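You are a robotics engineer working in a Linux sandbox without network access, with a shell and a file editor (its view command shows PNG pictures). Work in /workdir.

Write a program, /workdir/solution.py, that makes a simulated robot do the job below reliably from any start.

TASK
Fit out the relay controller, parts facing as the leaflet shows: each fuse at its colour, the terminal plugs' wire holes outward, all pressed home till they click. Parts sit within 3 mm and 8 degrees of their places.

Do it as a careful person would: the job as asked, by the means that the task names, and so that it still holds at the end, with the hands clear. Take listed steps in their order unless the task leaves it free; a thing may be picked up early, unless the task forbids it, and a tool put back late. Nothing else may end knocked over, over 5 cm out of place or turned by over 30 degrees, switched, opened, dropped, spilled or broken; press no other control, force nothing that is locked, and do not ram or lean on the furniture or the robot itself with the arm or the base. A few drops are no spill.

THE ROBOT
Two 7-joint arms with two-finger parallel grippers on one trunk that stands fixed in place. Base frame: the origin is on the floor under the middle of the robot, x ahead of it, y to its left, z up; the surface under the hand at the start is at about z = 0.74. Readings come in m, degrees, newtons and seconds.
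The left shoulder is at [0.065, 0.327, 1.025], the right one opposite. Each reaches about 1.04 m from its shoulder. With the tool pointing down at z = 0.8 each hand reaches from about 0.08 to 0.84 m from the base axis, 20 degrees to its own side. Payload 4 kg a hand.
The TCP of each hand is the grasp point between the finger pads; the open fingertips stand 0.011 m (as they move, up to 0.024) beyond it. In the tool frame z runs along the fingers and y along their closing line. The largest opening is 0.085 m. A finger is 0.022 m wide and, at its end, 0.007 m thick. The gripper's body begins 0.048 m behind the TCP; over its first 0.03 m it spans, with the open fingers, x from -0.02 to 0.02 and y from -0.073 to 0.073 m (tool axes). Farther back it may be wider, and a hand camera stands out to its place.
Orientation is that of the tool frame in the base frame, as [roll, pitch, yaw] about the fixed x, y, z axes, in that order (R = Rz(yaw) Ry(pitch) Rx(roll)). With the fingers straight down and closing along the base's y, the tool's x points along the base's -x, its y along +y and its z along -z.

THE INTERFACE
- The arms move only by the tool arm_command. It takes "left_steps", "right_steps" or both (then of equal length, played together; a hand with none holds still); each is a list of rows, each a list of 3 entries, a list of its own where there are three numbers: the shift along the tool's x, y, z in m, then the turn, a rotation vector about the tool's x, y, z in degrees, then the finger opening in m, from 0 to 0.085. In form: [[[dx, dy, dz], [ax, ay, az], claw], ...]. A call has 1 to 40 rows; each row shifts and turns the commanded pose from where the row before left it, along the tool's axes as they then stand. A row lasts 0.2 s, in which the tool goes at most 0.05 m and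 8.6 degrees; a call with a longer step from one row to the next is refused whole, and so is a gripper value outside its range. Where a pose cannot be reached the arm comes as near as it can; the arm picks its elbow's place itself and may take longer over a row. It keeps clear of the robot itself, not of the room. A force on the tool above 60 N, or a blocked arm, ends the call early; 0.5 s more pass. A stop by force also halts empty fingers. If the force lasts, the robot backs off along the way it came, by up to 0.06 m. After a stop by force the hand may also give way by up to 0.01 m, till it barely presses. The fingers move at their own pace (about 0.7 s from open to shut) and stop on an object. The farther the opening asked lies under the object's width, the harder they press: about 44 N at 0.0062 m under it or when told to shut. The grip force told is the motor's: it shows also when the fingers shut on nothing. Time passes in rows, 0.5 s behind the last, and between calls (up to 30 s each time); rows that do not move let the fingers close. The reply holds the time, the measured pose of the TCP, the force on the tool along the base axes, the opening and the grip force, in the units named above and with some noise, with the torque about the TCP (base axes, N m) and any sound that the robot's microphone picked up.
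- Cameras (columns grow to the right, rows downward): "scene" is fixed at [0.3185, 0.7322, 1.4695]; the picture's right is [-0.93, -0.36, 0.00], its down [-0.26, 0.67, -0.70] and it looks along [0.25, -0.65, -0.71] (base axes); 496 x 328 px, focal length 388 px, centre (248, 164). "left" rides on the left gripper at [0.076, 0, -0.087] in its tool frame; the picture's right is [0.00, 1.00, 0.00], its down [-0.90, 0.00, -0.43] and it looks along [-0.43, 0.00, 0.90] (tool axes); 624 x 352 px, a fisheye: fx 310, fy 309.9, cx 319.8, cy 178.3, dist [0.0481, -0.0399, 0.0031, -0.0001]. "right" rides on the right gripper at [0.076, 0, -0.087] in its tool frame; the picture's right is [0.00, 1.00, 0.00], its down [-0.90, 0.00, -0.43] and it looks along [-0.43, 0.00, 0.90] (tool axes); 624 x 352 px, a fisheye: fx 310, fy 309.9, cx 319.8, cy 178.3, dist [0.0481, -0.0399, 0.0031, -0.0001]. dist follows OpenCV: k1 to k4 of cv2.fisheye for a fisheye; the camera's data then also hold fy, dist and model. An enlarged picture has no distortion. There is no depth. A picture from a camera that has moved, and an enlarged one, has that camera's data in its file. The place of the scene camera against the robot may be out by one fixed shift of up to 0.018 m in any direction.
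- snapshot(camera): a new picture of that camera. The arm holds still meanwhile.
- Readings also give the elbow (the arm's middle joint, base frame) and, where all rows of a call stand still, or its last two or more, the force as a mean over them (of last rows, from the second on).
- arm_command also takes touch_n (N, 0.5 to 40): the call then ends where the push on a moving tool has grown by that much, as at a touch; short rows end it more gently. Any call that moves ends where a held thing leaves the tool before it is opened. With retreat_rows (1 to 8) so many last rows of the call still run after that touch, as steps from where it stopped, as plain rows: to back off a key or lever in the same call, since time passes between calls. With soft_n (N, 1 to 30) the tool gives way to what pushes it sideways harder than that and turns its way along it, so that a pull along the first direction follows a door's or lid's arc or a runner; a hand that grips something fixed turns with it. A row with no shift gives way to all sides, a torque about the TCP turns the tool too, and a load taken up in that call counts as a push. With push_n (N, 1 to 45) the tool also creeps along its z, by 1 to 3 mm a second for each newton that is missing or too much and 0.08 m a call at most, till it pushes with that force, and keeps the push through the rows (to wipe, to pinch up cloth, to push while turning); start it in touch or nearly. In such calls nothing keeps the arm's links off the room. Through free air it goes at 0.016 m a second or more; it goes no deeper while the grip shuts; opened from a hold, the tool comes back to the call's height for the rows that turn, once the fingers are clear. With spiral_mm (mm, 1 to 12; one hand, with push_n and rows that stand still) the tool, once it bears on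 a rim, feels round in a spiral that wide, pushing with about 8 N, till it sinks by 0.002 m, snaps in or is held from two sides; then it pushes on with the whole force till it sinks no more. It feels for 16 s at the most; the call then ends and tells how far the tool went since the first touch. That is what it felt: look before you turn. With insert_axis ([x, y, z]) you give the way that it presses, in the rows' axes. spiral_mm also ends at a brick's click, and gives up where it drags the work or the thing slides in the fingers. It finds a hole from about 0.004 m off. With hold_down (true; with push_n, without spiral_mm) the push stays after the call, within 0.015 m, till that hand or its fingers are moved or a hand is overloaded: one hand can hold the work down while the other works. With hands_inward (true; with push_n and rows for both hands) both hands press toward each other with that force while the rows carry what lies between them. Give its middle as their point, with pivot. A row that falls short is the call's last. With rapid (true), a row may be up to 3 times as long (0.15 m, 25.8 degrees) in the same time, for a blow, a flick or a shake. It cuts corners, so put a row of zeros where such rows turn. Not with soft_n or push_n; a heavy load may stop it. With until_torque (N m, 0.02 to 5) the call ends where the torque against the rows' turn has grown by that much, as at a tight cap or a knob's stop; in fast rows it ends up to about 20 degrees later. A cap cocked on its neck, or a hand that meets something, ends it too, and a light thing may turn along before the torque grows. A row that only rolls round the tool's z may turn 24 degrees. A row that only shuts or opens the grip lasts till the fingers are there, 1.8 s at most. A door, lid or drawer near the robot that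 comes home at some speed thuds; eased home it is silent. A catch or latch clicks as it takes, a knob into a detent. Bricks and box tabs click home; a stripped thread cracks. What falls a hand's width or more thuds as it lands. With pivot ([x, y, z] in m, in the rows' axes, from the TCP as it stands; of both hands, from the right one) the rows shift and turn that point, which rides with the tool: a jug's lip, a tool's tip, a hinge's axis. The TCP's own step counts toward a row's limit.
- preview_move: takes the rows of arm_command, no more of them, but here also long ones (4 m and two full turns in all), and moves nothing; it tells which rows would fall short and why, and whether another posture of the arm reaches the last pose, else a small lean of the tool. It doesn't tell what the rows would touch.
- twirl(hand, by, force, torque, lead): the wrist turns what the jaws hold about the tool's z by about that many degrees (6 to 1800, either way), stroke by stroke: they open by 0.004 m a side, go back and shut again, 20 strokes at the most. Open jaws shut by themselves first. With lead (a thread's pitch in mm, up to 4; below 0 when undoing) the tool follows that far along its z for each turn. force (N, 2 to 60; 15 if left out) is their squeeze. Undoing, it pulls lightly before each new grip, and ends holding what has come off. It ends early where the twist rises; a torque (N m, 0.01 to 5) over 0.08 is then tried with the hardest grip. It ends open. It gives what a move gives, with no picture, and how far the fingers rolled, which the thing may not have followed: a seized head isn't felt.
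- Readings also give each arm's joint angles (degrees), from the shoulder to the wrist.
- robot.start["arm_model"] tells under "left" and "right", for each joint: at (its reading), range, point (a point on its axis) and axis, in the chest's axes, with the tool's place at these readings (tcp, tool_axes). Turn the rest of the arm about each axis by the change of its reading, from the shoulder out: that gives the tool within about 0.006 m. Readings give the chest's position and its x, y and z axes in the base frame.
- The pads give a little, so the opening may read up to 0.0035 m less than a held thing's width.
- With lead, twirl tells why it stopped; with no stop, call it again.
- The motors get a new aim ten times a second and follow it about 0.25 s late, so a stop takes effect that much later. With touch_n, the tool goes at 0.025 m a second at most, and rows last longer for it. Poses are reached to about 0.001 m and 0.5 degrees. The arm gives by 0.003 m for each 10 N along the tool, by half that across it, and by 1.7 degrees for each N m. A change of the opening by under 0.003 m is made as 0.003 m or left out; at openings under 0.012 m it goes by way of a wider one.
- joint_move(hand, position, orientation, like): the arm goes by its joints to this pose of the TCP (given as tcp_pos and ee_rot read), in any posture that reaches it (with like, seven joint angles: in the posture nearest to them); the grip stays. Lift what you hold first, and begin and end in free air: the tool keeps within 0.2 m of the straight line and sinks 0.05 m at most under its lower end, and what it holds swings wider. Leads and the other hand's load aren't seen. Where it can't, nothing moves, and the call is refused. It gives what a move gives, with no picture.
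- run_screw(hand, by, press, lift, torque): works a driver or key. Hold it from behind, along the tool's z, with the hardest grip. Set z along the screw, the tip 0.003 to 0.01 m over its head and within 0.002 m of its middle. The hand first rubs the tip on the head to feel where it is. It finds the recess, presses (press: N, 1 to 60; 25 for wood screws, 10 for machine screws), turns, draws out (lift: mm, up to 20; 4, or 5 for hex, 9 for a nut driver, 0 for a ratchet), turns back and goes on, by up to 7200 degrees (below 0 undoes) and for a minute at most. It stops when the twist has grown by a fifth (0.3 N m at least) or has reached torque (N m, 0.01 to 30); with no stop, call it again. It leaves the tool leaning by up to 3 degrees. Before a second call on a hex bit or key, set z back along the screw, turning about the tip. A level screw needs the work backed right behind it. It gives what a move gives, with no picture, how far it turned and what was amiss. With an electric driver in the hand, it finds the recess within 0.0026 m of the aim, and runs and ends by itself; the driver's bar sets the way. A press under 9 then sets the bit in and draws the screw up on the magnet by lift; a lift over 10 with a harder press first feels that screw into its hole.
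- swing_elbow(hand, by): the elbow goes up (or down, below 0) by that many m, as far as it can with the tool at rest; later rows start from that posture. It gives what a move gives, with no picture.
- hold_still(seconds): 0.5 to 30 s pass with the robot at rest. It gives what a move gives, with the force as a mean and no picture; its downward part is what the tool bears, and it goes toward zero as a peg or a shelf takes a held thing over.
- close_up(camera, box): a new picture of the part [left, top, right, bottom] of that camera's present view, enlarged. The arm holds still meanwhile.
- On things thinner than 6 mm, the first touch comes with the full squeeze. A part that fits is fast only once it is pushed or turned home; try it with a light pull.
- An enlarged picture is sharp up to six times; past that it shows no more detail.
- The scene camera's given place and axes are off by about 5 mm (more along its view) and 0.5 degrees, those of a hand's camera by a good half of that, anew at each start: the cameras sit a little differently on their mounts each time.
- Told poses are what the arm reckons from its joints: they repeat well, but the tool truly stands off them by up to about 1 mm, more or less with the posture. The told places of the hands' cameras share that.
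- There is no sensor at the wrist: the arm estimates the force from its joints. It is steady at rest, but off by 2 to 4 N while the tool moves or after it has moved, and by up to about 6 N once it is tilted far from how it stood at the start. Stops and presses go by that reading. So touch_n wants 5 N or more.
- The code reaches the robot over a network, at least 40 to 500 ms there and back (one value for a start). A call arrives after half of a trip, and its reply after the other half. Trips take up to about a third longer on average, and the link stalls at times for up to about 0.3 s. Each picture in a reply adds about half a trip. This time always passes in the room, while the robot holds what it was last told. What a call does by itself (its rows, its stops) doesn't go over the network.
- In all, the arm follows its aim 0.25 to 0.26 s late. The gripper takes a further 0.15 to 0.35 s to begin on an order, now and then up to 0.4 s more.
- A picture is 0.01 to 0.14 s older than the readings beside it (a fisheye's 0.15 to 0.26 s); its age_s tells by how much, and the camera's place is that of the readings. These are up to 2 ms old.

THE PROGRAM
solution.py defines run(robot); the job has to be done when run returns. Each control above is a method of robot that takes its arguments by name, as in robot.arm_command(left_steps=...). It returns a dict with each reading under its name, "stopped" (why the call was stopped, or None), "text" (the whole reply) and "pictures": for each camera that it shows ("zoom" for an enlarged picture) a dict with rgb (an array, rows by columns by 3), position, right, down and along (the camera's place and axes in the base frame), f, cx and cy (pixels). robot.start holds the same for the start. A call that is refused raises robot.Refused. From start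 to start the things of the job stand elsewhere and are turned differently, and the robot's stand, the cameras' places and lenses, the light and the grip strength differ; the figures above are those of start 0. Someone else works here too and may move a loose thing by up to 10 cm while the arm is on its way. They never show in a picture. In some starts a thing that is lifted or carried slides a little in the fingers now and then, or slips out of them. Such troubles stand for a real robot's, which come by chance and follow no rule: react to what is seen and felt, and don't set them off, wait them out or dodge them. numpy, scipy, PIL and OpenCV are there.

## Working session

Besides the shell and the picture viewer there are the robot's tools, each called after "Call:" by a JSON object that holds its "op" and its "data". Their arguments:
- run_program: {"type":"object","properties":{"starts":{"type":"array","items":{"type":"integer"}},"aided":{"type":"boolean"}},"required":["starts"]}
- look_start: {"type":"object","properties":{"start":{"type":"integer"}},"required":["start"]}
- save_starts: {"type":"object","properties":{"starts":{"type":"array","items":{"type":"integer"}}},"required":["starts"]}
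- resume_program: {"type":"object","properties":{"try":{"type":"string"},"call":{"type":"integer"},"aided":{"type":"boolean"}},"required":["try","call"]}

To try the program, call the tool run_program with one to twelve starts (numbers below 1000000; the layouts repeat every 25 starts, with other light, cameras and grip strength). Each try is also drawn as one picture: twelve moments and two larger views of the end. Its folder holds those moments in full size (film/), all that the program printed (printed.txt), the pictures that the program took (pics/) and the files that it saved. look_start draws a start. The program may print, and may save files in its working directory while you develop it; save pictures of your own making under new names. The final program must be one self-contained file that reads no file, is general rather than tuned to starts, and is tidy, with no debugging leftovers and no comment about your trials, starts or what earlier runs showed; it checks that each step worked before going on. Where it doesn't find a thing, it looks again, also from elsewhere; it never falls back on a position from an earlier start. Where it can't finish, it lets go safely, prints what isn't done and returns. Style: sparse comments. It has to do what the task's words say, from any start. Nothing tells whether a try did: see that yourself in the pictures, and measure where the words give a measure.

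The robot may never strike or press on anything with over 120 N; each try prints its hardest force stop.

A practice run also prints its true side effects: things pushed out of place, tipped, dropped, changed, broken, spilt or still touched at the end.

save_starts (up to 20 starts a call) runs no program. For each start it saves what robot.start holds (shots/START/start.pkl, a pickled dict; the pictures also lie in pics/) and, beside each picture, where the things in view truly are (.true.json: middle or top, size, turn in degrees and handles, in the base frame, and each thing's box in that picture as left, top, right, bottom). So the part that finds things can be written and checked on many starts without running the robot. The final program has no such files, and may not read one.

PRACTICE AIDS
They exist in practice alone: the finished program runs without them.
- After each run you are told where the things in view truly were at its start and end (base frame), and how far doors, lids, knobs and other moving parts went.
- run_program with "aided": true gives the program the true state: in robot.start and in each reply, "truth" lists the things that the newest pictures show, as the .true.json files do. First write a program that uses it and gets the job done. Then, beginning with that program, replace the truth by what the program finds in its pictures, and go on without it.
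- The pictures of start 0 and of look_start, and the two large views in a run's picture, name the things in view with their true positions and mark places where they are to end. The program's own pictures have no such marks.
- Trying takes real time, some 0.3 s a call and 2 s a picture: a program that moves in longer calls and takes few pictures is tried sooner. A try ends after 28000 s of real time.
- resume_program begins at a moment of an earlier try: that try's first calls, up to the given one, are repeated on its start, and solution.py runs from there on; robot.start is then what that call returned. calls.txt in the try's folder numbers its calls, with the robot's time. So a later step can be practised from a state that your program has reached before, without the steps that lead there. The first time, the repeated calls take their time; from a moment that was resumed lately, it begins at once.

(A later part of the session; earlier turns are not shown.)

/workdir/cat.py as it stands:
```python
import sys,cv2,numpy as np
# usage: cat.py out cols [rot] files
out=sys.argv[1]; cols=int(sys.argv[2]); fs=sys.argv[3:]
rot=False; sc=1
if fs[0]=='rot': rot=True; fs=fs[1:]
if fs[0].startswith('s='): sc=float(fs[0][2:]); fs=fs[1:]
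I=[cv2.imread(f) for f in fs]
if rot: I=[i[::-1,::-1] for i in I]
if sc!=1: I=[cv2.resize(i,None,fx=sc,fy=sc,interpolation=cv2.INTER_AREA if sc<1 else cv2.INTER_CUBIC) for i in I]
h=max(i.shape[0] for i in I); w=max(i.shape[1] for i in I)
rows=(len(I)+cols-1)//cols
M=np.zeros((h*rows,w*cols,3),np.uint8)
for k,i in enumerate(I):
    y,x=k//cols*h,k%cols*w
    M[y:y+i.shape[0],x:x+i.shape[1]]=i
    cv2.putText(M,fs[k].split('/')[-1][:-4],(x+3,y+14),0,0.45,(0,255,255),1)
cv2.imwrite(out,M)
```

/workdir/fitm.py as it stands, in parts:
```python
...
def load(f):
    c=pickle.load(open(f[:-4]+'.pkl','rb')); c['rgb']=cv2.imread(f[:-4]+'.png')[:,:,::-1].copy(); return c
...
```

```bash
cd /workdir && cat fit_board4.py fit_parts.py fit_racks.py fit_fing.py; cat body.py; ls runs runs/007_start1 runs/008_start0; nproc; free -m
```

```text
exec(open('fit_board.py').read().split("if __name__")[0])
d0,poses0,corr0=pickle.load(open('board_fit3.pkl','rb'))
pics=[load(f) for f in sorted(glob.glob('runs/006_start0/z_*board?.pkl'))]
for k in (1.015,):
    d={a:b*k for a,b in d0.items()}; d.update(dx=41,x0=-98,sz=20,ez=6)
    corr={h:corr0[h]@pose(None,(0,0,-0.0035)) for h in HANDS}
    d,poses,corr,views,sh=fit(build,d,poses0,pics,[0]*len(pics),corr,reaches=(2,2,1.5,1.5,1,1,.7,.7,.5,.5,.4),fixed=list(d),verbose=False,prior=lambda P,d:P[0][:2,2]/1e-4)
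    d,poses,corr,views,sh=fit(build,d,poses,pics,[0]*len(pics),corr,reaches=(2,2,1.5,1,1,.7,.7,.5,.5,.4,.4,.4),fixed=['dx'],prior=lambda P,d:P[0][:2,2]/1e-4)
pickle.dump((d,poses,corr),open('board_fit4.pkl','wb'))
exec(open('fitm.py').read())
_,_,corr=pickle.load(open('board_fit4.pkl','rb'))
def flat(x,y,z,w,h): return ((x,y,z),(w/2,0,0),(0,h/2,0))
G=lambda d:(lambda *k:[d[i] for i in k])
def fuse(d):
    g=G(d)
    return Shape([block('c',g('w','t'),(0,d['h']),bevel=0.4),block('c',g('cw','ct'),(d['h'],d['H']),bevel=0.4)]+[block('m',g('bw','bt'),(-d['bl'],0),(s*d['bx'],0)) for s in(1,-1)],spacing=0.6)
def plug(d):
    g=G(d)
    return Shape([block('c',g('w','t'),(0,d['H']),bevel=0.5),block('c',g('bw','bt'),(-d['bl'],0),(0,d['by']),0.4)]+[block('m',d['sd'],(d['H'],d['H']+.1),(i*d['sp'],d['sy'])) for i in(-1.5,-.5,.5,1.5)],spacing=0.6)
def relay(d):
    g=G(d)
    return Shape([block('k',g('w','t'),(0,d['h']),bevel=0.3),block('c',g('cw','ct'),(d['h'],d['H']),bevel=1.0)]+[block('m',g('bw','bt'),(-d['bl'],0),(s*d['bx'],t*d['by'])) for s in(1,-1) for t in(1,-1)],spacing=0.8)
def radio(d):
    g=G(d)
    return Shape([block('k',(20,8.5),(-8,0)),block('c',g('w','t'),(0,d['h']),bevel=0.2),block('m',g('cw','ct'),(d['h'],d['H']),g('cx','cy'),0.3),block('o',d['ad'],(d['h'],d['aH']),g('ax','ay'),0.3)],spacing=0.8)
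def control(d):
    g=G(d)
    return Shape([block('k',(20,8.5),(-8,0)),block('c',g('w','t'),(0,d['h']),bevel=0.2),block('m',g('cw','ct'),(d['h'],d['H']),g('cx','cy'),0.3),block('k',g('kw','kt'),(d['h'],d['kH']),g('kx','ky'),0.1)],spacing=0.8)
def display(d):
    g=G(d)
    return Shape([block('k',(20,8.5),(-8,0)),block('c',g('w','t'),(0,d['h']),bevel=0.2),block('k',g('cw','ct'),(d['h'],d['H']),g('cx','cy'),0.3),block('m',g('kw','kt'),(d['h'],d['kH']),g('kx','ky'),0.3)],[flat(*g('lx','ly','H','lw','lt'))],spacing=0.8)
def knob(d):
    return Shape([block('w',d['d'],(0,d['h']),bevel=0.2),block('w',d['cd'],(d['h'],d['H']),bevel=1.0),block('m',d['md'],(d['H'],d['H']+.1))],spacing=0.8)
M=dict(
fuse=(fuse,dict(w=18,t=4.6,h=10.5,cw=19,ct=5.6,H=12.5,bw=5.2,bt=.8,bl=6.5,bx=4.6),[('005',range(4,10),(.56,.437,.7425),'y'),('005',range(10,16),(.58,.279,.754),'z')]),
plug=(plug,dict(w=21,t=13,H=14,bw=19,bt=8,bl=8,by=0,sd=3.6,sp=5,sy=0),[('004',range(8,13),(.451,.06,.7465),'y')]),
relay=(relay,dict(w=21,t=27,h=2.5,cw=20,ct=26,H=30,bw=4.8,bt=.8,bl=10,bx=5.1,by=6.9),[('005',range(16,22),(.665,.231,.765),'z'),('005',range(22,28),(.738,.317,.7505),'x')]),
radio=(radio,dict(w=30,t=28,h=1.6,cw=18,ct=18,H=9,cx=-2,cy=-2,ad=4.4,aH=21,ax=11,ay=10),[('004',range(13,18),(.356,-.022,.7545),'z')]),
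control=(control,dict(w=50,t=28,h=1.6,cw=20,ct=20,H=11,cx=-12,cy=0,kw=13,kt=13,kH=3.5,kx=12,ky=0),[('004',range(18,23),(.654,-.198,.7495),'z')]),
display=(display,dict(w=48,t=30,h=1.6,cw=42,ct=20,H=11,cx=0,cy=-3,kw=20,kt=3,kH=4.5,kx=0,ky=11.5,lx=0,ly=-3,lw=37,lt=15),[('004',range(28,33),(.691,.074,.7495),'z')]),
knob=(knob,dict(d=19,h=11,cd=18,H=16,md=13),[('004',range(23,28),(.705,-.342,.748),'z')]))
UP=dict(z=np.eye(3),y=rot(EX,90),x=rot(EY,-90))
if __name__=='__main__':
  out={}
  try: out=pickle.load(open('parts_fit.pkl','rb'))
  except Exception: pass
  for name in sys.argv[1:]:
    build,d,sets=M[name]; sh=build(d); pics=[];which=[];poses=[]
    for k,(run,ids,c,up) in enumerate(sets):
        ps=[load(glob.glob(f'runs/{run}_start0/z_{i:03d}_*.pkl')[0]) for i in ids]
        vs=[View(p,corr[p['hand']]) for p in ps]
        best=[]
        for yaw in range(0,360,5):
            R=rot(EZ,yaw)@UP[up]; T=pose(R,vec(*c)-R@sh.middle)
            best.append((sum(Edges(sh,T,v,0.002,every=2).hits(0.0012).mean() for v in vs[:4]),yaw,T))
        s,yaw,T=max(best,key=lambda b:b[0]); print(name,s,yaw)
        poses.append(T); pics+=ps; which+=[k]*len(ps)
    d,poses,_,views,sh=fit(build,d,poses,pics,which,corr,free_corr=False,reaches=(2.5,2.5,2,2,1.5,1.5,1,1,.7,.7,.5,.5,.4,.3),nuis=0.0006)
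    print([apply(P,sh.middle)*1000 for P in poses],(sh.hi-sh.lo)*1000,[apply(P,sh.corners)[:,2].min()*1000 for P in poses])
    out[name]=(d,poses)
    sheet([draw(v,sh,poses[w]) for v,w in zip(views,which)],f'v/{name}.png',4 if len(views)>6 else 3,0.75)
  pickle.dump(out,open('parts_fit.pkl','wb'))
exec(open('fit_parts.py').read().split("if __name__")[0])
def rack(d):
    n=4 if 'p3' in d else 3
    return Shape([block('r',(d['w'],d['t']),(0,d['H']),bevel=0.3)],[flat(d[f'p{i}'],0,d['H'],d['pw'],d['pt']) for i in range(n)],spacing=2)
P4=dict(p0=-72,p1=-24,p2=24,p3=72)
for name,d,c,ids in(('plug',dict(w=196,t=33,H=13,pw=22,pt=10,**P4),(.505,.2545),range(6,11)),('fuse',dict(w=196,t=29,H=11.5,pw=17,pt=3,**P4),(.58,.2545),range(6,13)),('relay',dict(w=196,t=43,H=14,pw=18,pt=18,**P4),(.665,.2545),range(8,14)),('mod',dict(w=200,t=52,H=12,pw=23,pt=11,p0=-70,p1=0,p2=70),(.56,-.30),range(20,23))):
    pics=[load(glob.glob(f'runs/006_start0/z_{i:03d}_*.pkl')[0]) for i in ids]
    T=pose(rot(EZ,-90),(*c,.74))
    if name=='mod':
        v=View(pics[0],corr['right']); print(v.on_level(np.array([[1353-1311,1098-874],[1471-1311,1099-874],[1602-1311,1100-874],[1655-1311,1100-874],[1500-1311,1054-874],[1500-1311,1142-874]])/0.7,0.754)*1000)
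        a=v.on_level(np.array([[1353-1311,1098-874],[1471-1311,1099-874],[1602-1311,1100-874],[1655-1311,1100-874]])/0.7,0.754)
        m=(a[0]+a[2])/2; T=pose(rot(EZ,-90),(*m[:2],.74)); d.update(p0=(m[1]-a[2,1])*1000,p1=(m[1]-a[1,1])*1000,p2=(m[1]-a[0,1])*1000,w=2000*(a[3,1]-m[1]))
    d,poses,_,views,sh=fit(rack,d,[T],pics,[0]*len(pics),corr,free_corr=False,reaches=(6,6,5,4,3,2,2,1.5,1,1,.7,.7,.5),nuis=0.0005,fixed=['H'],verbose=False)
    print(name,{k:round(float(v),1) for k,v in d.items()},poses[0][:3,3]*1000,heading(poses[0][:3,0]))
    sheet([draw(v,sh,poses[0]) for v in views[:3]],f'v/rack_{name}.png',3,0.7)
cv2.imwrite('v/a.png',np.vstack([cv2.imread(f'v/rack_{n}.png') for n in('plug','fuse','relay','mod')]))
exec(open('fit_parts.py').read().split("if __name__")[0])
def tip(w): return 10.5+np.sqrt(57.15**2-(w/2-4.9)**2)-43
pics=[load(f) for f in sorted(glob.glob('runs/006_start0/z_*own.pkl'))]
for p in pics:
    w=p['o']['left_gripper_width']*1000
    T=pose(Rotation.from_euler('xyz',p['o']['left_ee_rot'],degrees=True).as_matrix(),p['o']['left_tcp_pos'])
    def build(d):
        z=(tip(w)-37.5+d['z'],tip(w)-6)
        return Shape([block('k',(d['W'],d['r']),z,(d['x'],d['y']+s*(w/2+d['a']+d['r']/2))) for s in(1,-1)]+[block('g',(d['W'],d['t']),z,(d['x'],d['y']+s*(w/2+d['a']+d['r']+d['t']/2))) for s in(1,-1)],spacing=0.8)
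    d=dict(z=0,W=22,r=1.3,x=0,y=0,a=-0.5,t=4.7)
    d,poses,_,views,sh=fit(build,d,[T],[p],[0],corr,free_corr=False,reaches=(2,2,2,2,1.5,1.5,1,1,.7,.7,.5,.5,.4,.3),nuis=1e-6,nrot=1e-6,verbose=False,prior=lambda P,d:np.r_[(P[0][:3,3]-T[:3,3])/1e-6,rotvec(P[0][:3,:3]@T[:3,:3].T)/1e-6])
    print(w,round(tip(w),2),{k:round(float(v),2) for k,v in d.items()})
    p['im']=draw(views[0],sh,poses[0])[200:]
sheet([p['im'] for p in pics],'v/b.png',2,1.5)
def tip(w): return (10.5+np.sqrt(57.15**2-(w/2-4.9)**2)-43)*MM
def tr(o,name):
    t=o.get('truth') or []
    if isinstance(t,dict): t=t['things']
    print('   truth',[(x['centre'],x['yaw'],x['tilt']) for x in t if name in x['name']])
def run(robot):
    h=H(robot)
    h.go('left',pose(downward(),[0.33,0.40,0.90]))
    def insert(hand,name,seat,yaw,socket,yaw2,w,depth,tenon,off=(0,0),spiral=False,lean=0,under=False):
        up=depth*MM+tip(w); D=downward(yaw,lean); E=downward(yaw2,lean)
        at=lambda R,p,z: pose(R,vec(*p)+EZ*(z+depth*MM)-R[:,2]*tip(w))
        h.grip(hand,(w+10)*MM)
        h.go(hand,at(D,seat,0.06))
        h.go(hand,at(D,seat,0))
        h.grip(hand,0.0)
        h.go(hand,at(D,seat,0.07))
        if under:
            h.go(hand,pose(downward(90,60),(0.42,-0.03,0.88)))
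            for y,l in((-90,40),(-60,50)):
                h.look('left',apply(h.T(hand),[0,0,0.025]),y,l,0.07,'under',half=70)
            h.go('left',pose(downward(),[0.33,0.40,0.90]))
        socket=vec(*socket)+vec(*off,0)*MM
        h.go(hand,at(E,socket,0.07))
        h.go(hand,at(E,socket,tenon*MM+0.004))
        tr(h.zoom(hand,apply(h.T(hand),[0,0,0.03]),85,'over'),name)
        print('seated would be',at(E,socket,0)[2,3])
        if spiral:
            o=robot.arm_command(**{hand+'_steps':[[[0,0,0],[0,0,0],0.0]]*3},push_n=22,spiral_mm=3,insert_axis=(E.T@-EZ).tolist())
            h.rep('spiral',hand,at(E,socket,0),o); print(o.get('heard'),[l for l in o['text'].split('\n') if not l.startswith(('left_','right_','chest','time'))])
        else:
          for n in (8,14,18,22,26,30):
            o=h.move(hand,at(E,socket,-0.03),step=0.0015,touch_n=n); print('      touch',n,'above seat',round(1000*(h.T(hand)[2,3]-at(E,socket,0)[2,3]),1),o.get('heard'))
            if o.get('heard'): break
        h.grip(hand,(w+10)*MM)
        h.go(hand,shifted(h.T(hand),EZ*0.05))
        tr(h.zoom(hand,vec(*socket),60,'done'),name)
    B=lambda x,y,z,dy:(0.5601+y*MM,-0.020+dy*MM-x*MM,0.7526+z*MM)
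    insert('right','display',(.6909,.0744,.7490),132.2-180+90,B(86,46,10,-0.5),180,30,-3,9,lean=0) if False else None
    insert('right','control',(.6536,-.1972,.7490),71.2+90-180,B(86,-2,10,-0.5),-180,28,-3,9,under=True)
    insert('right','radio',(.3557,-.0222,.7490),125.2-180,B(68,-50,10,-0.5),-180+90,30,-3,9,off=(1.5,1.0),spiral=True)
    insert('right','knob',(.7050,-.3412,.7403),0,B(108,-50,9,-0.5),-90,19,5,12,under=True)
    h.go('right',pose(downward(),[0.33,-0.40,0.90]))
    insert('left','green fuse',(.5804,.2781,.7516),0,B(25,-10,8.5,0.3),180,19,4.5,6.5,off=(1.0,0))
    insert('left','relay',(.6666,.2297,.7546),0,B(-98,38,11,0.3),0,21,14,9,off=(2,-1.5),spiral=True,lean=15)
runs:
003_start0
004_start0
005_start0
006_start0
007_start1
007_start10
007_start14
007_start19
007_start2
007_start3
008_start0
009_start0
010_start0

runs/007_start1:
calls.txt
film
film.png
pics
printed.txt
solution.py
z_000_survey.pkl
z_000_survey.png
z_001_part.pkl
z_001_part.png
z_002_survey.pkl
z_002_survey.png
z_003_part.pkl
z_003_part.png
z_004_part.pkl
z_004_part.png
z_005_part.pkl
z_005_part.png
z_006_part.pkl
z_006_part.png
z_007_part.pkl
z_007_part.png
z_008_survey.pkl
z_008_survey.png
z_009_part.pkl
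z_009_part.png
z_010_part.pkl
z_010_part.png
z_011_part.pkl
z_011_part.png
z_012_part.pkl
z_012_part.png
z_013_part.pkl
z_013_part.png
z_014_survey.pkl
z_014_survey.png
z_015_part.pkl
z_015_part.png
z_016_part.pkl
z_016_part.png
z_017_survey.pkl
z_017_survey.png
z_018_part.pkl
z_018_part.png
z_019_survey.pkl
z_019_survey.png
z_020_part.pkl
z_020_part.png

runs/008_start0:
calls.txt
film
film.png
pics
printed.txt
solution.py
z_000_own.pkl
z_000_own.png
z_001_own.pkl
z_001_own.png
z_002_own.pkl
z_002_own.png
z_003_own.pkl
z_003_own.png
z_004_own.pkl
z_004_own.png
z_005_own.pkl
z_005_own.png
z_006_own.pkl
z_006_own.png
z_007_own.pkl
z_007_own.png
z_008_held.pkl
z_008_held.png
z_009_over.pkl
z_009_over.png
z_010_touch.pkl
z_010_touch.png
z_011_done.pkl
z_011_done.png
z_012_held.pkl
z_012_held.png
z_013_over.pkl
z_013_over.png
z_014_touch.pkl
z_014_touch.png
z_015_done.pkl
z_015_done.png
z_016_pre.pkl
z_016_pre.png
z_017_held.pkl
z_017_held.png
z_018_sc.pkl
z_018_sc.png
z_019_recv.pkl
z_019_recv.png
z_020_recv.pkl
z_020_recv.png
z_021_recv.pkl
z_021_recv.png
z_022_give.pkl
z_022_give.png
z_023_recv.pkl
z_023_recv.png
z_024_recv.pkl
z_024_recv.png
z_025_give.pkl
z_025_give.png
2
               total        used        free      shared  buff/cache   available
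Mem:            3984         236        3826          13          90        3748
Swap:              0           0           0
```

View /workdir/start0/pics/000_scene.png

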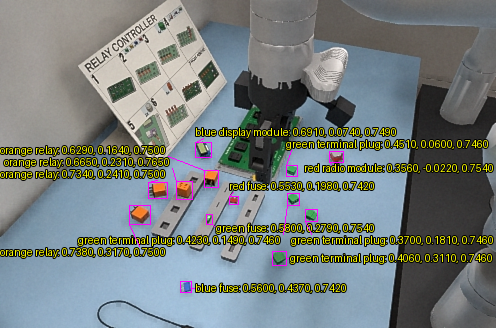

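```bash
cd /workdir && python3 cat.py v/a.png 2 runs/007_start10/z_*survey.png && python3 cat.py v/b.png 5 s=0.5 runs/007_start10/z_*part.png && python3 -c "
import json
t=json.load(open('shots/10/pics/000_scene.true.json'))
print(json.dumps(t)[:3000])"; ls shots/10 shots/10/pics
```

```text
{"time_s": 0.0, "things": [{"name": "red fuse", "centre": [0.628, 0.152, 0.742], "size": [0.019, 0.006, 0.019], "yaw": -142.0, "tilt": 87, "foot_top_z": [0.739, 0.746]}, {"name": "blue fuse", "centre": [0.58, 0.277, 0.754], "size": [0.019, 0.006, 0.019], "yaw": -90.0, "tilt": 0, "foot_top_z": [0.744, 0.763]}, {"name": "yellow fuse", "centre": [0.438, 0.026, 0.742], "size": [0.019, 0.006, 0.019], "yaw": 167.0, "tilt": 87, "foot_top_z": [0.739, 0.746], "box": [183, 194, 190, 201]}, {"name": "green fuse", "centre": [0.58, 0.229, 0.754], "size": [0.019, 0.006, 0.019], "yaw": -90.0, "tilt": 0, "foot_top_z": [0.744, 0.763]}, {"name": "green terminal plug", "centre": [0.617, 0.343, 0.746], "size": [0.021, 0.013, 0.022], "yaw": -148.0, "tilt": 90, "foot_top_z": [0.74, 0.753]}, {"name": "green terminal plug", "centre": [0.444, 0.287, 0.746], "size": [0.021, 0.013, 0.022], "yaw": -26.0, "tilt": 90, "foot_top_z": [0.74, 0.753], "box": [144, 143, 151, 150]}, {"name": "green terminal plug", "centre": [0.383, 0.077, 0.746], "size": [0.021, 0.013, 0.022], "yaw": -85.0, "tilt": 90, "foot_top_z": [0.74, 0.753], "box": [158, 191, 167, 200]}, {"name": "green terminal plug", "centre": [0.454, 0.098, 0.746], "size": [0.021, 0.013, 0.022], "yaw": 149.0, "tilt": 90, "foot_top_z": [0.74, 0.753], "box": [176, 176, 183, 183]}, {"name": "blue display module", "centre": [0.431, -0.341, 0.749], "size": [0.048, 0.03, 0.019], "yaw": 129.0, "tilt": 0, "foot_top_z": [0.74, 0.759], "box": [247, 283, 268, 298]}, {"name":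 "purple control module", "centre": [0.641, -0.02, 0.754], "size": [0.05, 0.028, 0.019], "yaw": -168.0, "tilt": 1, "foot_top_z": [0.744, 0.764], "box": [242, 167, 258, 181]}, {"name": "red radio module", "centre": [0.635, -0.45, 0.754], "size": [0.03, 0.028, 0.029], "yaw": 76.0, "tilt": 0, "foot_top_z": [0.74, 0.769], "box": [337, 272, 352, 285]}, {"name": "white knob", "centre": [0.418, -0.113, 0.748], "size": [0.019, 0.019, 0.016], "yaw": 139.0, "tilt": 0, "foot_top_z": [0.74, 0.756], "box": [203, 228, 209, 236]}, {"name": "orange relay", "centre": [0.777, 0.308, 0.75], "size": [0.021, 0.027, 0.04], "yaw": 113.0, "tilt": 90, "foot_top_z": [0.74, 0.761], "box": [220, 96, 233, 107]}, {"name": "orange relay", "centre": [0.665, 0.229, 0.765], "size": [0.021, 0.027, 0.04], "yaw": -90.0, "tilt": 0, "foot_top_z": [0.745, 0.785], "box": [207, 117, 218, 130]}, {"name": "orange relay", "centre": [0.77, 0.176, 0.75], "size": [0.021, 0.027, 0.04], "yaw": 4.0, "tilt": 90, "foot_top_z": [0.74, 0.761], "box": [241, 117, 253, 129]}, {"name": "orange relay", "centre": [0.713, 0.133, 0.75], "size": [0.021, 0.027, 0.04], "yaw": -108.0, "tilt": 90, "foot_top_z": [0.74, 0.761], "box": [235, 132, 246, 144]}]}
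shots/10:
pics
start.pkl

shots/10/pics:
000_left.json
000_left.png
000_left.true.json
000_right.json
000_right.png
000_right.true.json
000_scene.json
000_scene.png
000_scene.true.json
```

View /workdir/v/a.png

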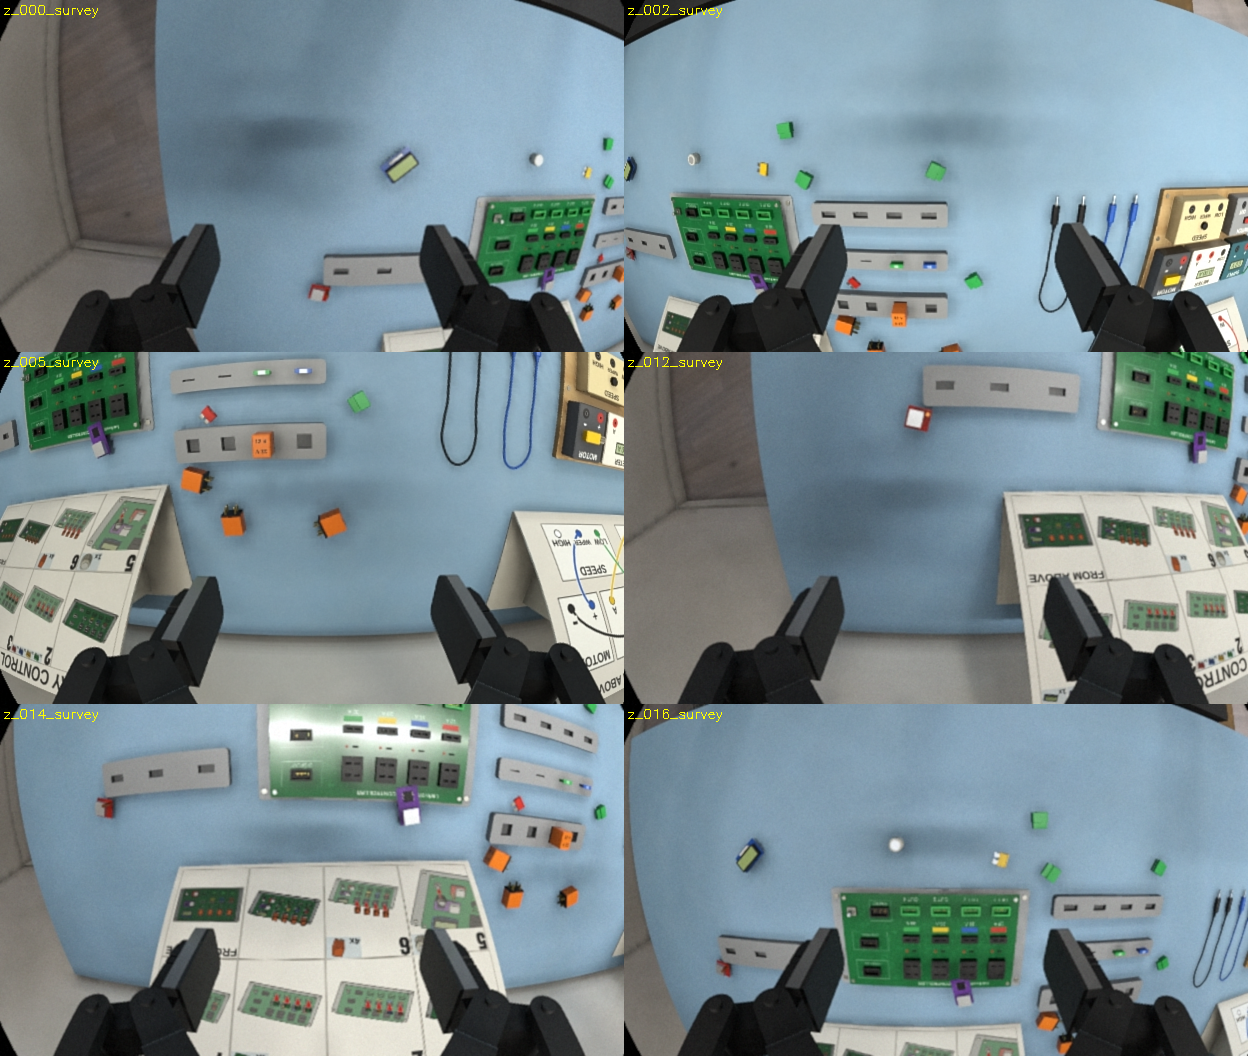

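View /workdir/v/b.png

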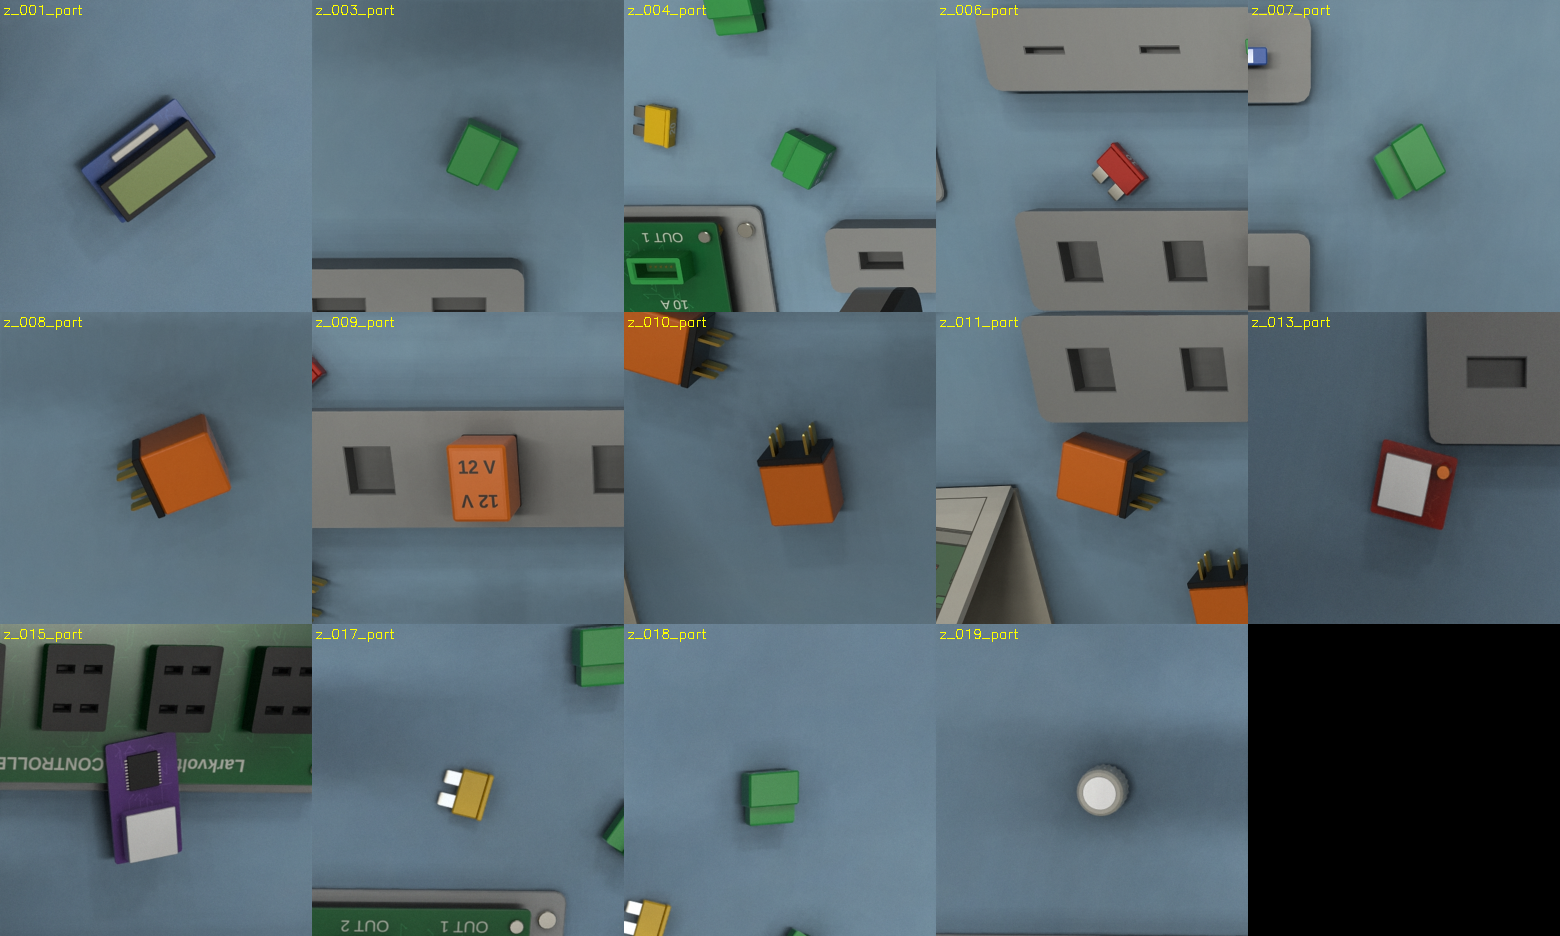

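```bash
cd /workdir && python3 cat.py v/a.png 4 s=0.75 runs/008_start0/z_00[0-7]*.png; sed -n '/^def tip/,$p' runs/008_start0/solution.py; python3 -c "
import pickle
s=pickle.load(open('shots/0/start.pkl','rb')); print(s.keys()); print(s['arm_model']['left']); print(s['arm_model']['right']['range'])"
```

```text
def tip(w): return (10.5+np.sqrt(57.15**2-(w/2-4.9)**2)-43)*MM
def tr(o,name):
    t=o.get('truth') or []
    if isinstance(t,dict): t=t['things']
    print('   truth',[(x['centre'],x['yaw'],x['tilt']) for x in t if name in x['name']])
def run(robot):
    h=H(robot)
    h.go('left',pose(downward(),[0.33,0.40,0.90]))
    h.go('right',pose(downward(),[0.36,-0.40,0.90]))
    for hand in HANDS:
        for g in (0.085,0.06,0.04,0.02):
            h.grip(hand,g,1); h.grip(hand,g,2)
            h.zoom(hand,apply(h.T(hand),[0,0,0.004]),170,'own')
    D=downward()
    def insert(name,seat,socket,w,depth,tenon,**k):
        # depth: fingertip height over the seat
        up=depth*MM+tip(w)
        h.grip('left',(w+10)*MM)
        h.go('left',pose(D,vec(*seat)+EZ*(up+0.05)))
        h.move('left',pose(D,vec(*seat)+EZ*up),step=0.015,hold=1)
        h.grip('left',0.0); h.grip('left',0.0,2)
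        h.move('left',pose(D,vec(*seat)+EZ*(up+0.05)),step=0.015,hold=1)
        tr(h.zoom('left',apply(h.T('left'),[0,0,0.03]),60,'held'),name)
        h.move('left',pose(D,vec(*socket)+EZ*(up+0.05)),step=0.04,hold=1)
        h.move('left',pose(D,vec(*socket)+EZ*(up+tenon*MM+0.004)),step=0.015,hold=2)
        tr(h.zoom('left',apply(h.T('left'),[0,0,0.035]),60,'over'),name)
        print('seated would be',socket[2]+up)
        for n in (6,):
            h.move('left',pose(D,vec(*socket)+EZ*(up-0.002)),step=0.001,touch_n=n)
            tr(h.zoom('left',apply(h.T('left'),[0,0,0.035]),60,'touch'),name)
        for n in (6,10,14,18,22,26,30):
            o=h.grip('left',0.0,5,push_n=n)
            if 'click' in o['text']: break
        print(o['text'])
        h.grip('left',(w+10)*MM)
        h.move('left',shifted(h.T('left'),EZ*0.04),step=0.015,hold=1)
        tr(h.zoom('left',vec(*socket),50,'done'),name)
    insert('green fuse',(.5804,.2781,.7516),(.5501,-.0448,.7611),19,4.5,6.5)
    insert('relay',(.6666,.2297,.7546),(.5981,.0782,.7636),21,14,9)
    # lying fuse
    F=pose(rot(EZ,-56.6)@rot(EX,90),(.5630,.4380,.7429))
    # tool: z down, y along fuse x
    G=pose(np.stack([-F[:3,2],F[:3,0],-F[:3,1]],1)*vec(1,1,1))
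    if np.linalg.det(G[:3,:3])<0: G[:3,1]*=-1
    G[:3,3]=apply(F,[0,0,-0.005]); G[2,3]=0.7405+0.0005+tip(19)
    print(G)
    h.grip('left',0.028)
    h.go('left',shifted(G,EZ*0.04))
    h.move('left',G,step=0.012,hold=2)
    h.zoom('left',F[:3,3],60,'pre')
    h.grip('left',0.0); h.grip('left',0.0,2)
    held=inv(h.T('left'))@F
    h.move('left',shifted(G,EZ*0.08),step=0.015,hold=1)
    tr(h.zoom('left',apply(h.T('left'),[0,0,0.025]),60,'held'),'blue fuse')
    # hand-over: fuse z axis toward right-up, fuse y toward left-up
    z=unit(vec(0,-1,1)); y=unit(vec(0,1,1)); X=pose(np.stack([np.cross(y,z),y,z],1),(0.42,0.0,0.86))
    h.go('left',X@inv(held))
    for s in (1,-1):
        Rr=pose(np.stack([s*y,s*np.cross(-z,y),-z],1),apply(X,[0,0,0.0075+tip(19)]))
        print(s,h.K['right'].cost(Rr))
    s=-1
    Rr=pose(np.stack([s*y,s*np.cross(-z,y),-z],1),apply(X,[0,0,0.0075+tip(19)]))
    h.grip('right',0.028)
    h.go('right',shifted(Rr,z*0.05))
    h.snap('scene','sc')
    tr(h.zoom('right',X[:3,3],60,'recv'),'blue fuse')
    print(robot.preview_move(right_steps=h.rows('right',Rr,0.028,0.01))['text'])
    h.move('right',shifted(Rr,z*0.01),step=0.01,hold=2)
    h.zoom('right',X[:3,3],60,'recv')
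    h.move('right',Rr,step=0.002,touch_n=6)
    h.zoom('right',X[:3,3],60,'recv'); h.zoom('left',X[:3,3],60,'give')
    h.grip('right',0.0); h.grip('right',0.0,2)
    h.zoom('right',X[:3,3],60,'recv')
    h.grip('left',0.03)
    h.move('left',shifted(h.T('left'),y*0.04),step=0.015,hold=1)
    tr(h.zoom('right',X[:3,3],60,'recv'),'blue fuse'); h.zoom('left',X[:3,3],60,'give')
dict_keys(['stopped', 'text', 'time', 'left_tcp_pos', 'left_ee_rot', 'left_force', 'left_ft_torque', 'left_gripper_width', 'left_finger_force', 'left_joint angles', 'left_elbow', 'right_tcp_pos', 'right_ee_rot', 'right_force', 'right_ft_torque', 'right_gripper_width', 'right_finger_force', 'right_joint angles', 'right_elbow', 'chest position', 'chest axes', 'pictures', 'arm_model'])
{'at': [119.33, -40.89, 76.05, 96.05, 39.67, 94.33, 136.07], 'range': [[-175.0, 175.0], [-126.0, 126.0], [-175.0, 175.0], [2.0, 145.0], [-175.0, 175.0], [-117.0, 117.0], [-175.0, 175.0]], 'point': [[0.06, 0.33, -0.1284], [0.0647, 0.3274, 0.0], [0.1377, 0.4443, 0.159], [0.2015, 0.5611, 0.3221], [0.3477, 0.4137, 0.3423], [0.4238, 0.3404, 0.3504], [0.424, 0.3403, 0.183]], 'axis': [[0.0, 0.0, -1.0], [0.8718, -0.4898, 0.0], [0.3207, 0.5707, 0.7559], [0.5695, 0.5216, -0.6353], [0.7188, -0.6909, 0.0772], [0.6929, 0.7211, 0.0014], [0.0022, -0.0001, -1.0]], 'slides': [False, False, False, False, False, False, False], 'tcp': [0.4243, 0.3403, 0.0409], 'tool_axes': [[-1.0, -0.0013, -0.0022], [-0.0013, 1.0, -0.0001], [0.0022, -0.0001, -1.0]]}
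[[-175.0, 175.0], [-126.0, 126.0], [-175.0, 175.0], [2.0, 145.0], [-175.0, 175.0], [-117.0, 117.0], [-175.0, 175.0]]
```

View /workdir/v/a.png

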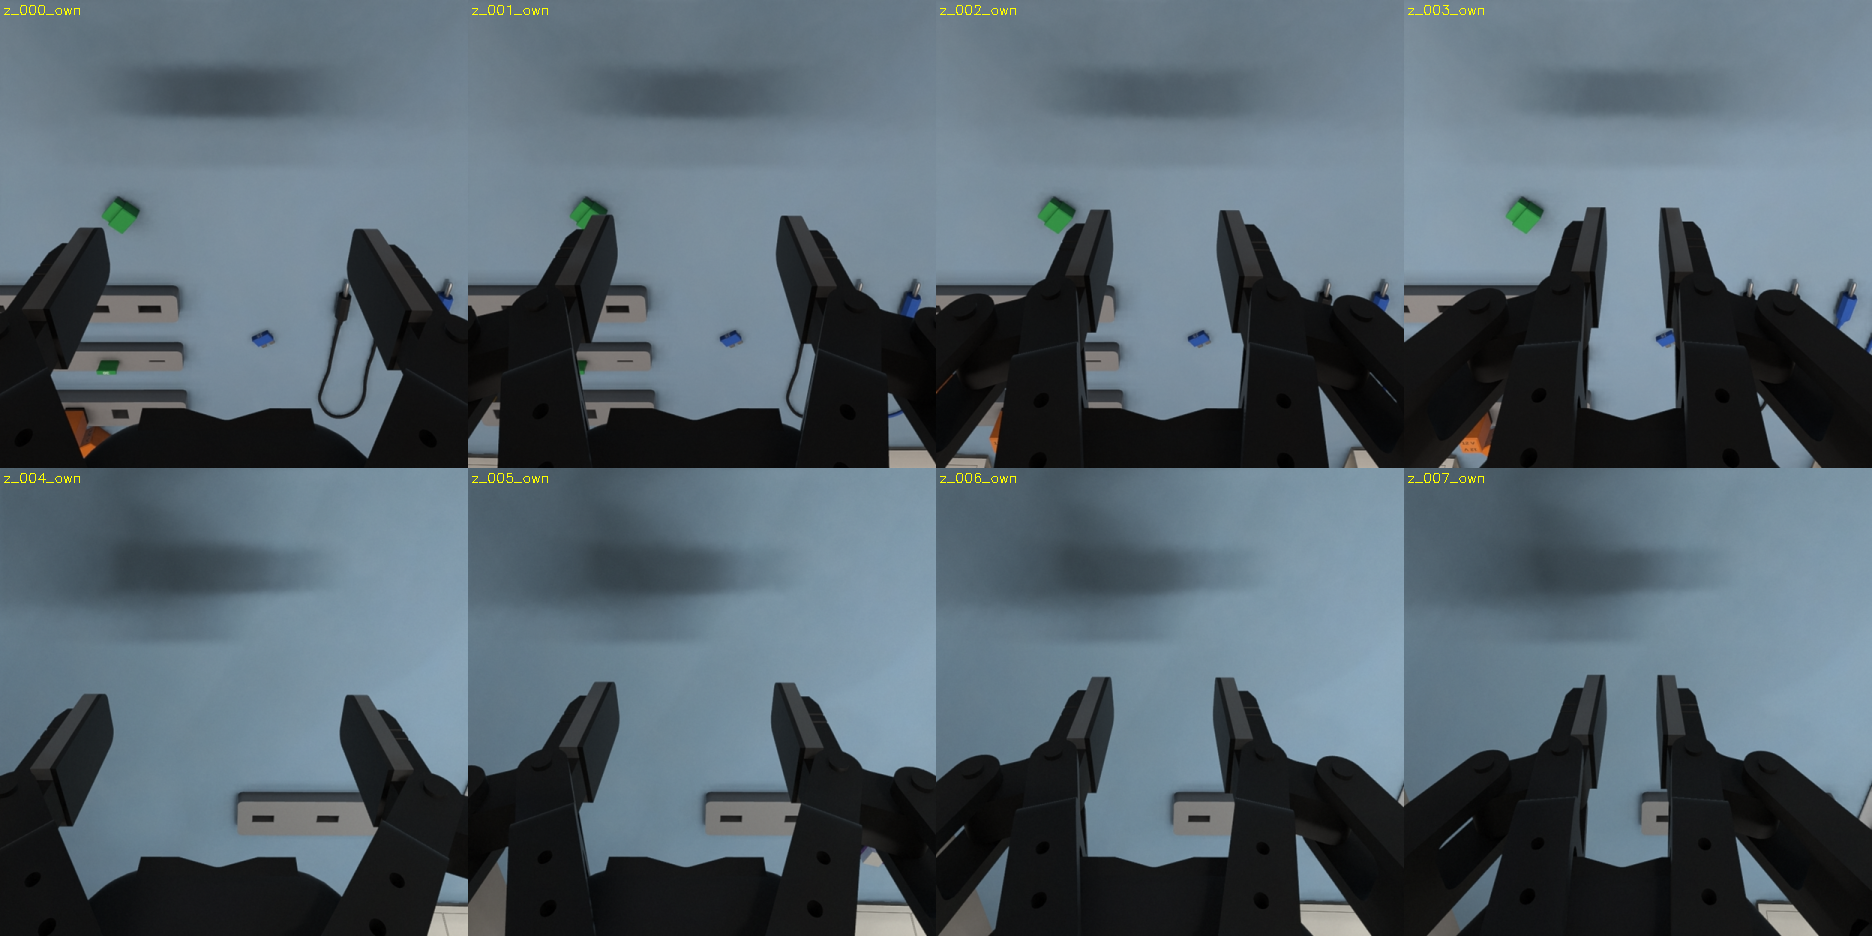

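```bash
cd /workdir && python3 cat.py v/a.png 5 s=0.6 runs/008_start0/z_01[679]*.png runs/008_start0/z_02*.png runs/008_start0/z_00[89]*.png  runs/008_start0/z_01[0-3]*.png; python3 - <<'E'
import json
for s in range(25):
    t=json.load(open(f'shots/{s}/pics/000_scene.true.json'))['things']
    odd=[(x['name'],x['centre'],x['tilt'],x['foot_top_z'][0]) for x in t if not((x['tilt']<3 and (x['foot_top_z'][0]<0.7415 or 'module' not in x['name'] and 'knob' not in x['name'])) or (abs(x['tilt']-88)<4 and x['foot_top_z'][0]<0.7415))]
    print(s,odd, [x['name'] for x in t if 'plug' in x['name'] and x['tilt']<3].__len__())
E
```

```text
0 [('yellow fuse', [0.531, 0.119, 0.745], 87, 0.742)] 0
1 [] 2
2 [] 1
3 [] 1
4 [] 2
5 [] 0
6 [('blue display module', [0.567, -0.125, 0.749], 38, 0.733)] 0
7 [('yellow fuse', [0.645, 0.032, 0.743], 92, 0.74), ('blue display module', [0.605, -0.259, 0.752], 50, 0.734)] 0
8 [] 0
9 [('blue display module', [0.465, 0.065, 0.749], 38, 0.733)] 0
10 [('purple control module', [0.641, -0.02, 0.754], 1, 0.744)] 0
11 [('orange relay', [0.703, -0.004, 0.752], 93, 0.74)] 1
12 [('green terminal plug', [0.57, 0.073, 0.749], 92, 0.74)] 1
13 [('purple control module', [0.582, -0.304, 0.749], 40, 0.733)] 0
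14 [('red radio module', [0.619, -0.055, 0.759], 0, 0.745)] 1
15 [] 1
16 [] 1
17 [('blue display module', [0.65, -0.195, 0.751], 10, 0.737), ('purple control module', [0.55, -0.5, 0.749], 40, 0.733)] 1
18 [('green terminal plug', [0.616, 0.07, 0.749], 90, 0.743)] 1
19 [('red radio module', [0.639, -0.082, 0.759], 0, 0.745)] 0
20 [('blue display module', [0.627, -0.297, 0.749], 38, 0.733)] 1
21 [('red radio module', [0.692, -0.407, 0.753], 40, 0.733)] 0
22 [('yellow fuse', [0.591, 0.082, 0.743], 92, 0.74)] 0
23 [] 0
24 [] 0
```

View /workdir/v/a.png

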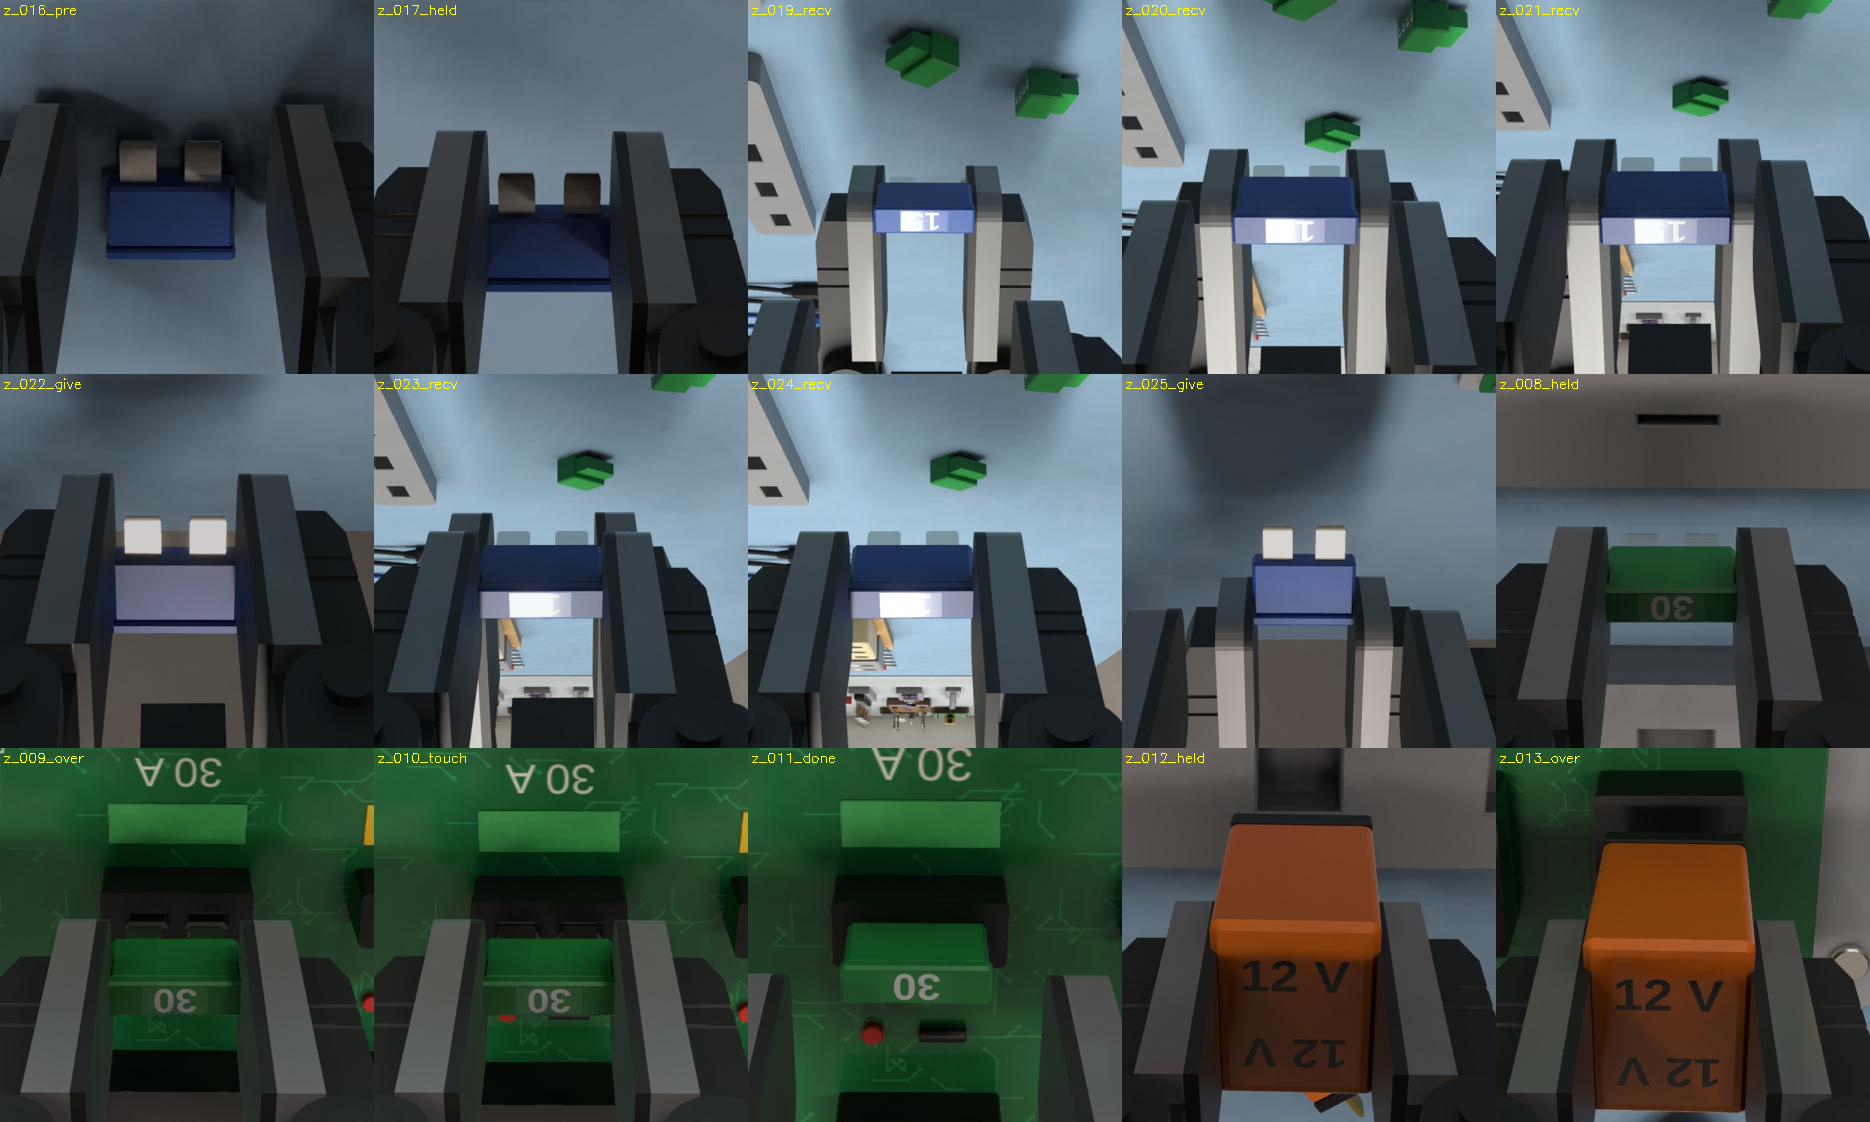

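```bash
cd /workdir && df -h . /tmp; ls runs/008_start0/pics | head -20; ls runs/008_start0/pics | wc -l; head -30 runs/008_start0/calls.txt | cut -c1-200; du -sh runs/*; cat runs/008_start0/pics/$(ls runs/008_start0/pics | grep json | sed -n 5p); python3 -c "
import cv2,numpy as np,glob
a=cv2.imread('runs/008_start0/z_000_own.png')
for f in sorted(glob.glob('runs/008_start0/pics/*.png'))[:8]:
    b=cv2.imread(f); print(f,b.shape,a.shape==b.shape and np.abs(a.astype(int)-b).max())
import numpy,scipy; print(numpy.__version__,scipy.__version__,cv2.__version__)"; python3 --version
```

```text
Filesystem      Size  Used Avail Use% Mounted on
/dev/vda        252G  1.9G   80G   3% /
/dev/vda        252G  1.9G   80G   3% /
000_left.json
000_left.png
000_right.json
000_right.png
000_scene.json
000_scene.png
007_zoom.json
007_zoom.png
010_zoom.json
010_zoom.png
014_zoom.json
014_zoom.png
017_zoom.json
017_zoom.png
021_zoom.json
021_zoom.png
024_zoom.json
024_zoom.png
028_zoom.json
028_zoom.png
58
1 9.3 s joint_move
2 13.3 s joint_move
3 14.2 s arm_command
4 15.3 s arm_command
5 15.5 s close_up
6 17.1 s arm_command
7 18.2 s arm_command
8 18.4 s close_up
9 19.8 s arm_command
10 20.8 s arm_command
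11 21.0 s close_up
12 22.6 s arm_command
13 23.7 s arm_command
14 23.9 s close_up
15 24.8 s arm_command
16 25.9 s arm_command
17 26.1 s close_up
18 27.5 s arm_command
19 28.6 s arm_command
20 28.8 s close_up
21 30.1 s arm_command
22 31.2 s arm_command
23 31.4 s close_up
24 32.8 s arm_command
25 33.9 s arm_command
26 34.0 s close_up
27 35.4 s arm_command
28 38.8 s joint_move
29 40.5 s arm_command
30 42.0 s arm_command
8.0M	runs/003_start0
30M	runs/004_start0
48M	runs/005_start0
34M	runs/006_start0
23M	runs/007_start1
20M	runs/007_start10
19M	runs/007_start14
22M	runs/007_start19
20M	runs/007_start2
20M	runs/007_start3
24M	runs/008_start0
4.0M	runs/009_start0
14M	runs/010_start0
{"position": [0.2529, 0.3994, 0.9864], "right": [0.0003, 1.0, 0.0022], "down": [0.9013, -0.0013, 0.4333], "along": [0.4333, 0.0019, -0.9013], "f": 458.7, "cx": 309.0, "cy": 229.7, "age_s": 0.163}runs/008_start0/pics/000_left.png (352, 624, 3) False
runs/008_start0/pics/000_right.png (352, 624, 3) False
runs/008_start0/pics/000_scene.png (328, 496, 3) False
runs/008_start0/pics/007_zoom.png (624, 624, 3) 0
runs/008_start0/pics/010_zoom.png (624, 624, 3) 189
runs/008_start0/pics/014_zoom.png (624, 624, 3) 187
runs/008_start0/pics/017_zoom.png (624, 624, 3) 205
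runs/008_start0/pics/021_zoom.png (624, 624, 3) 196
2.3.5 1.16.1 4.12.0
Python 3.13.15
```

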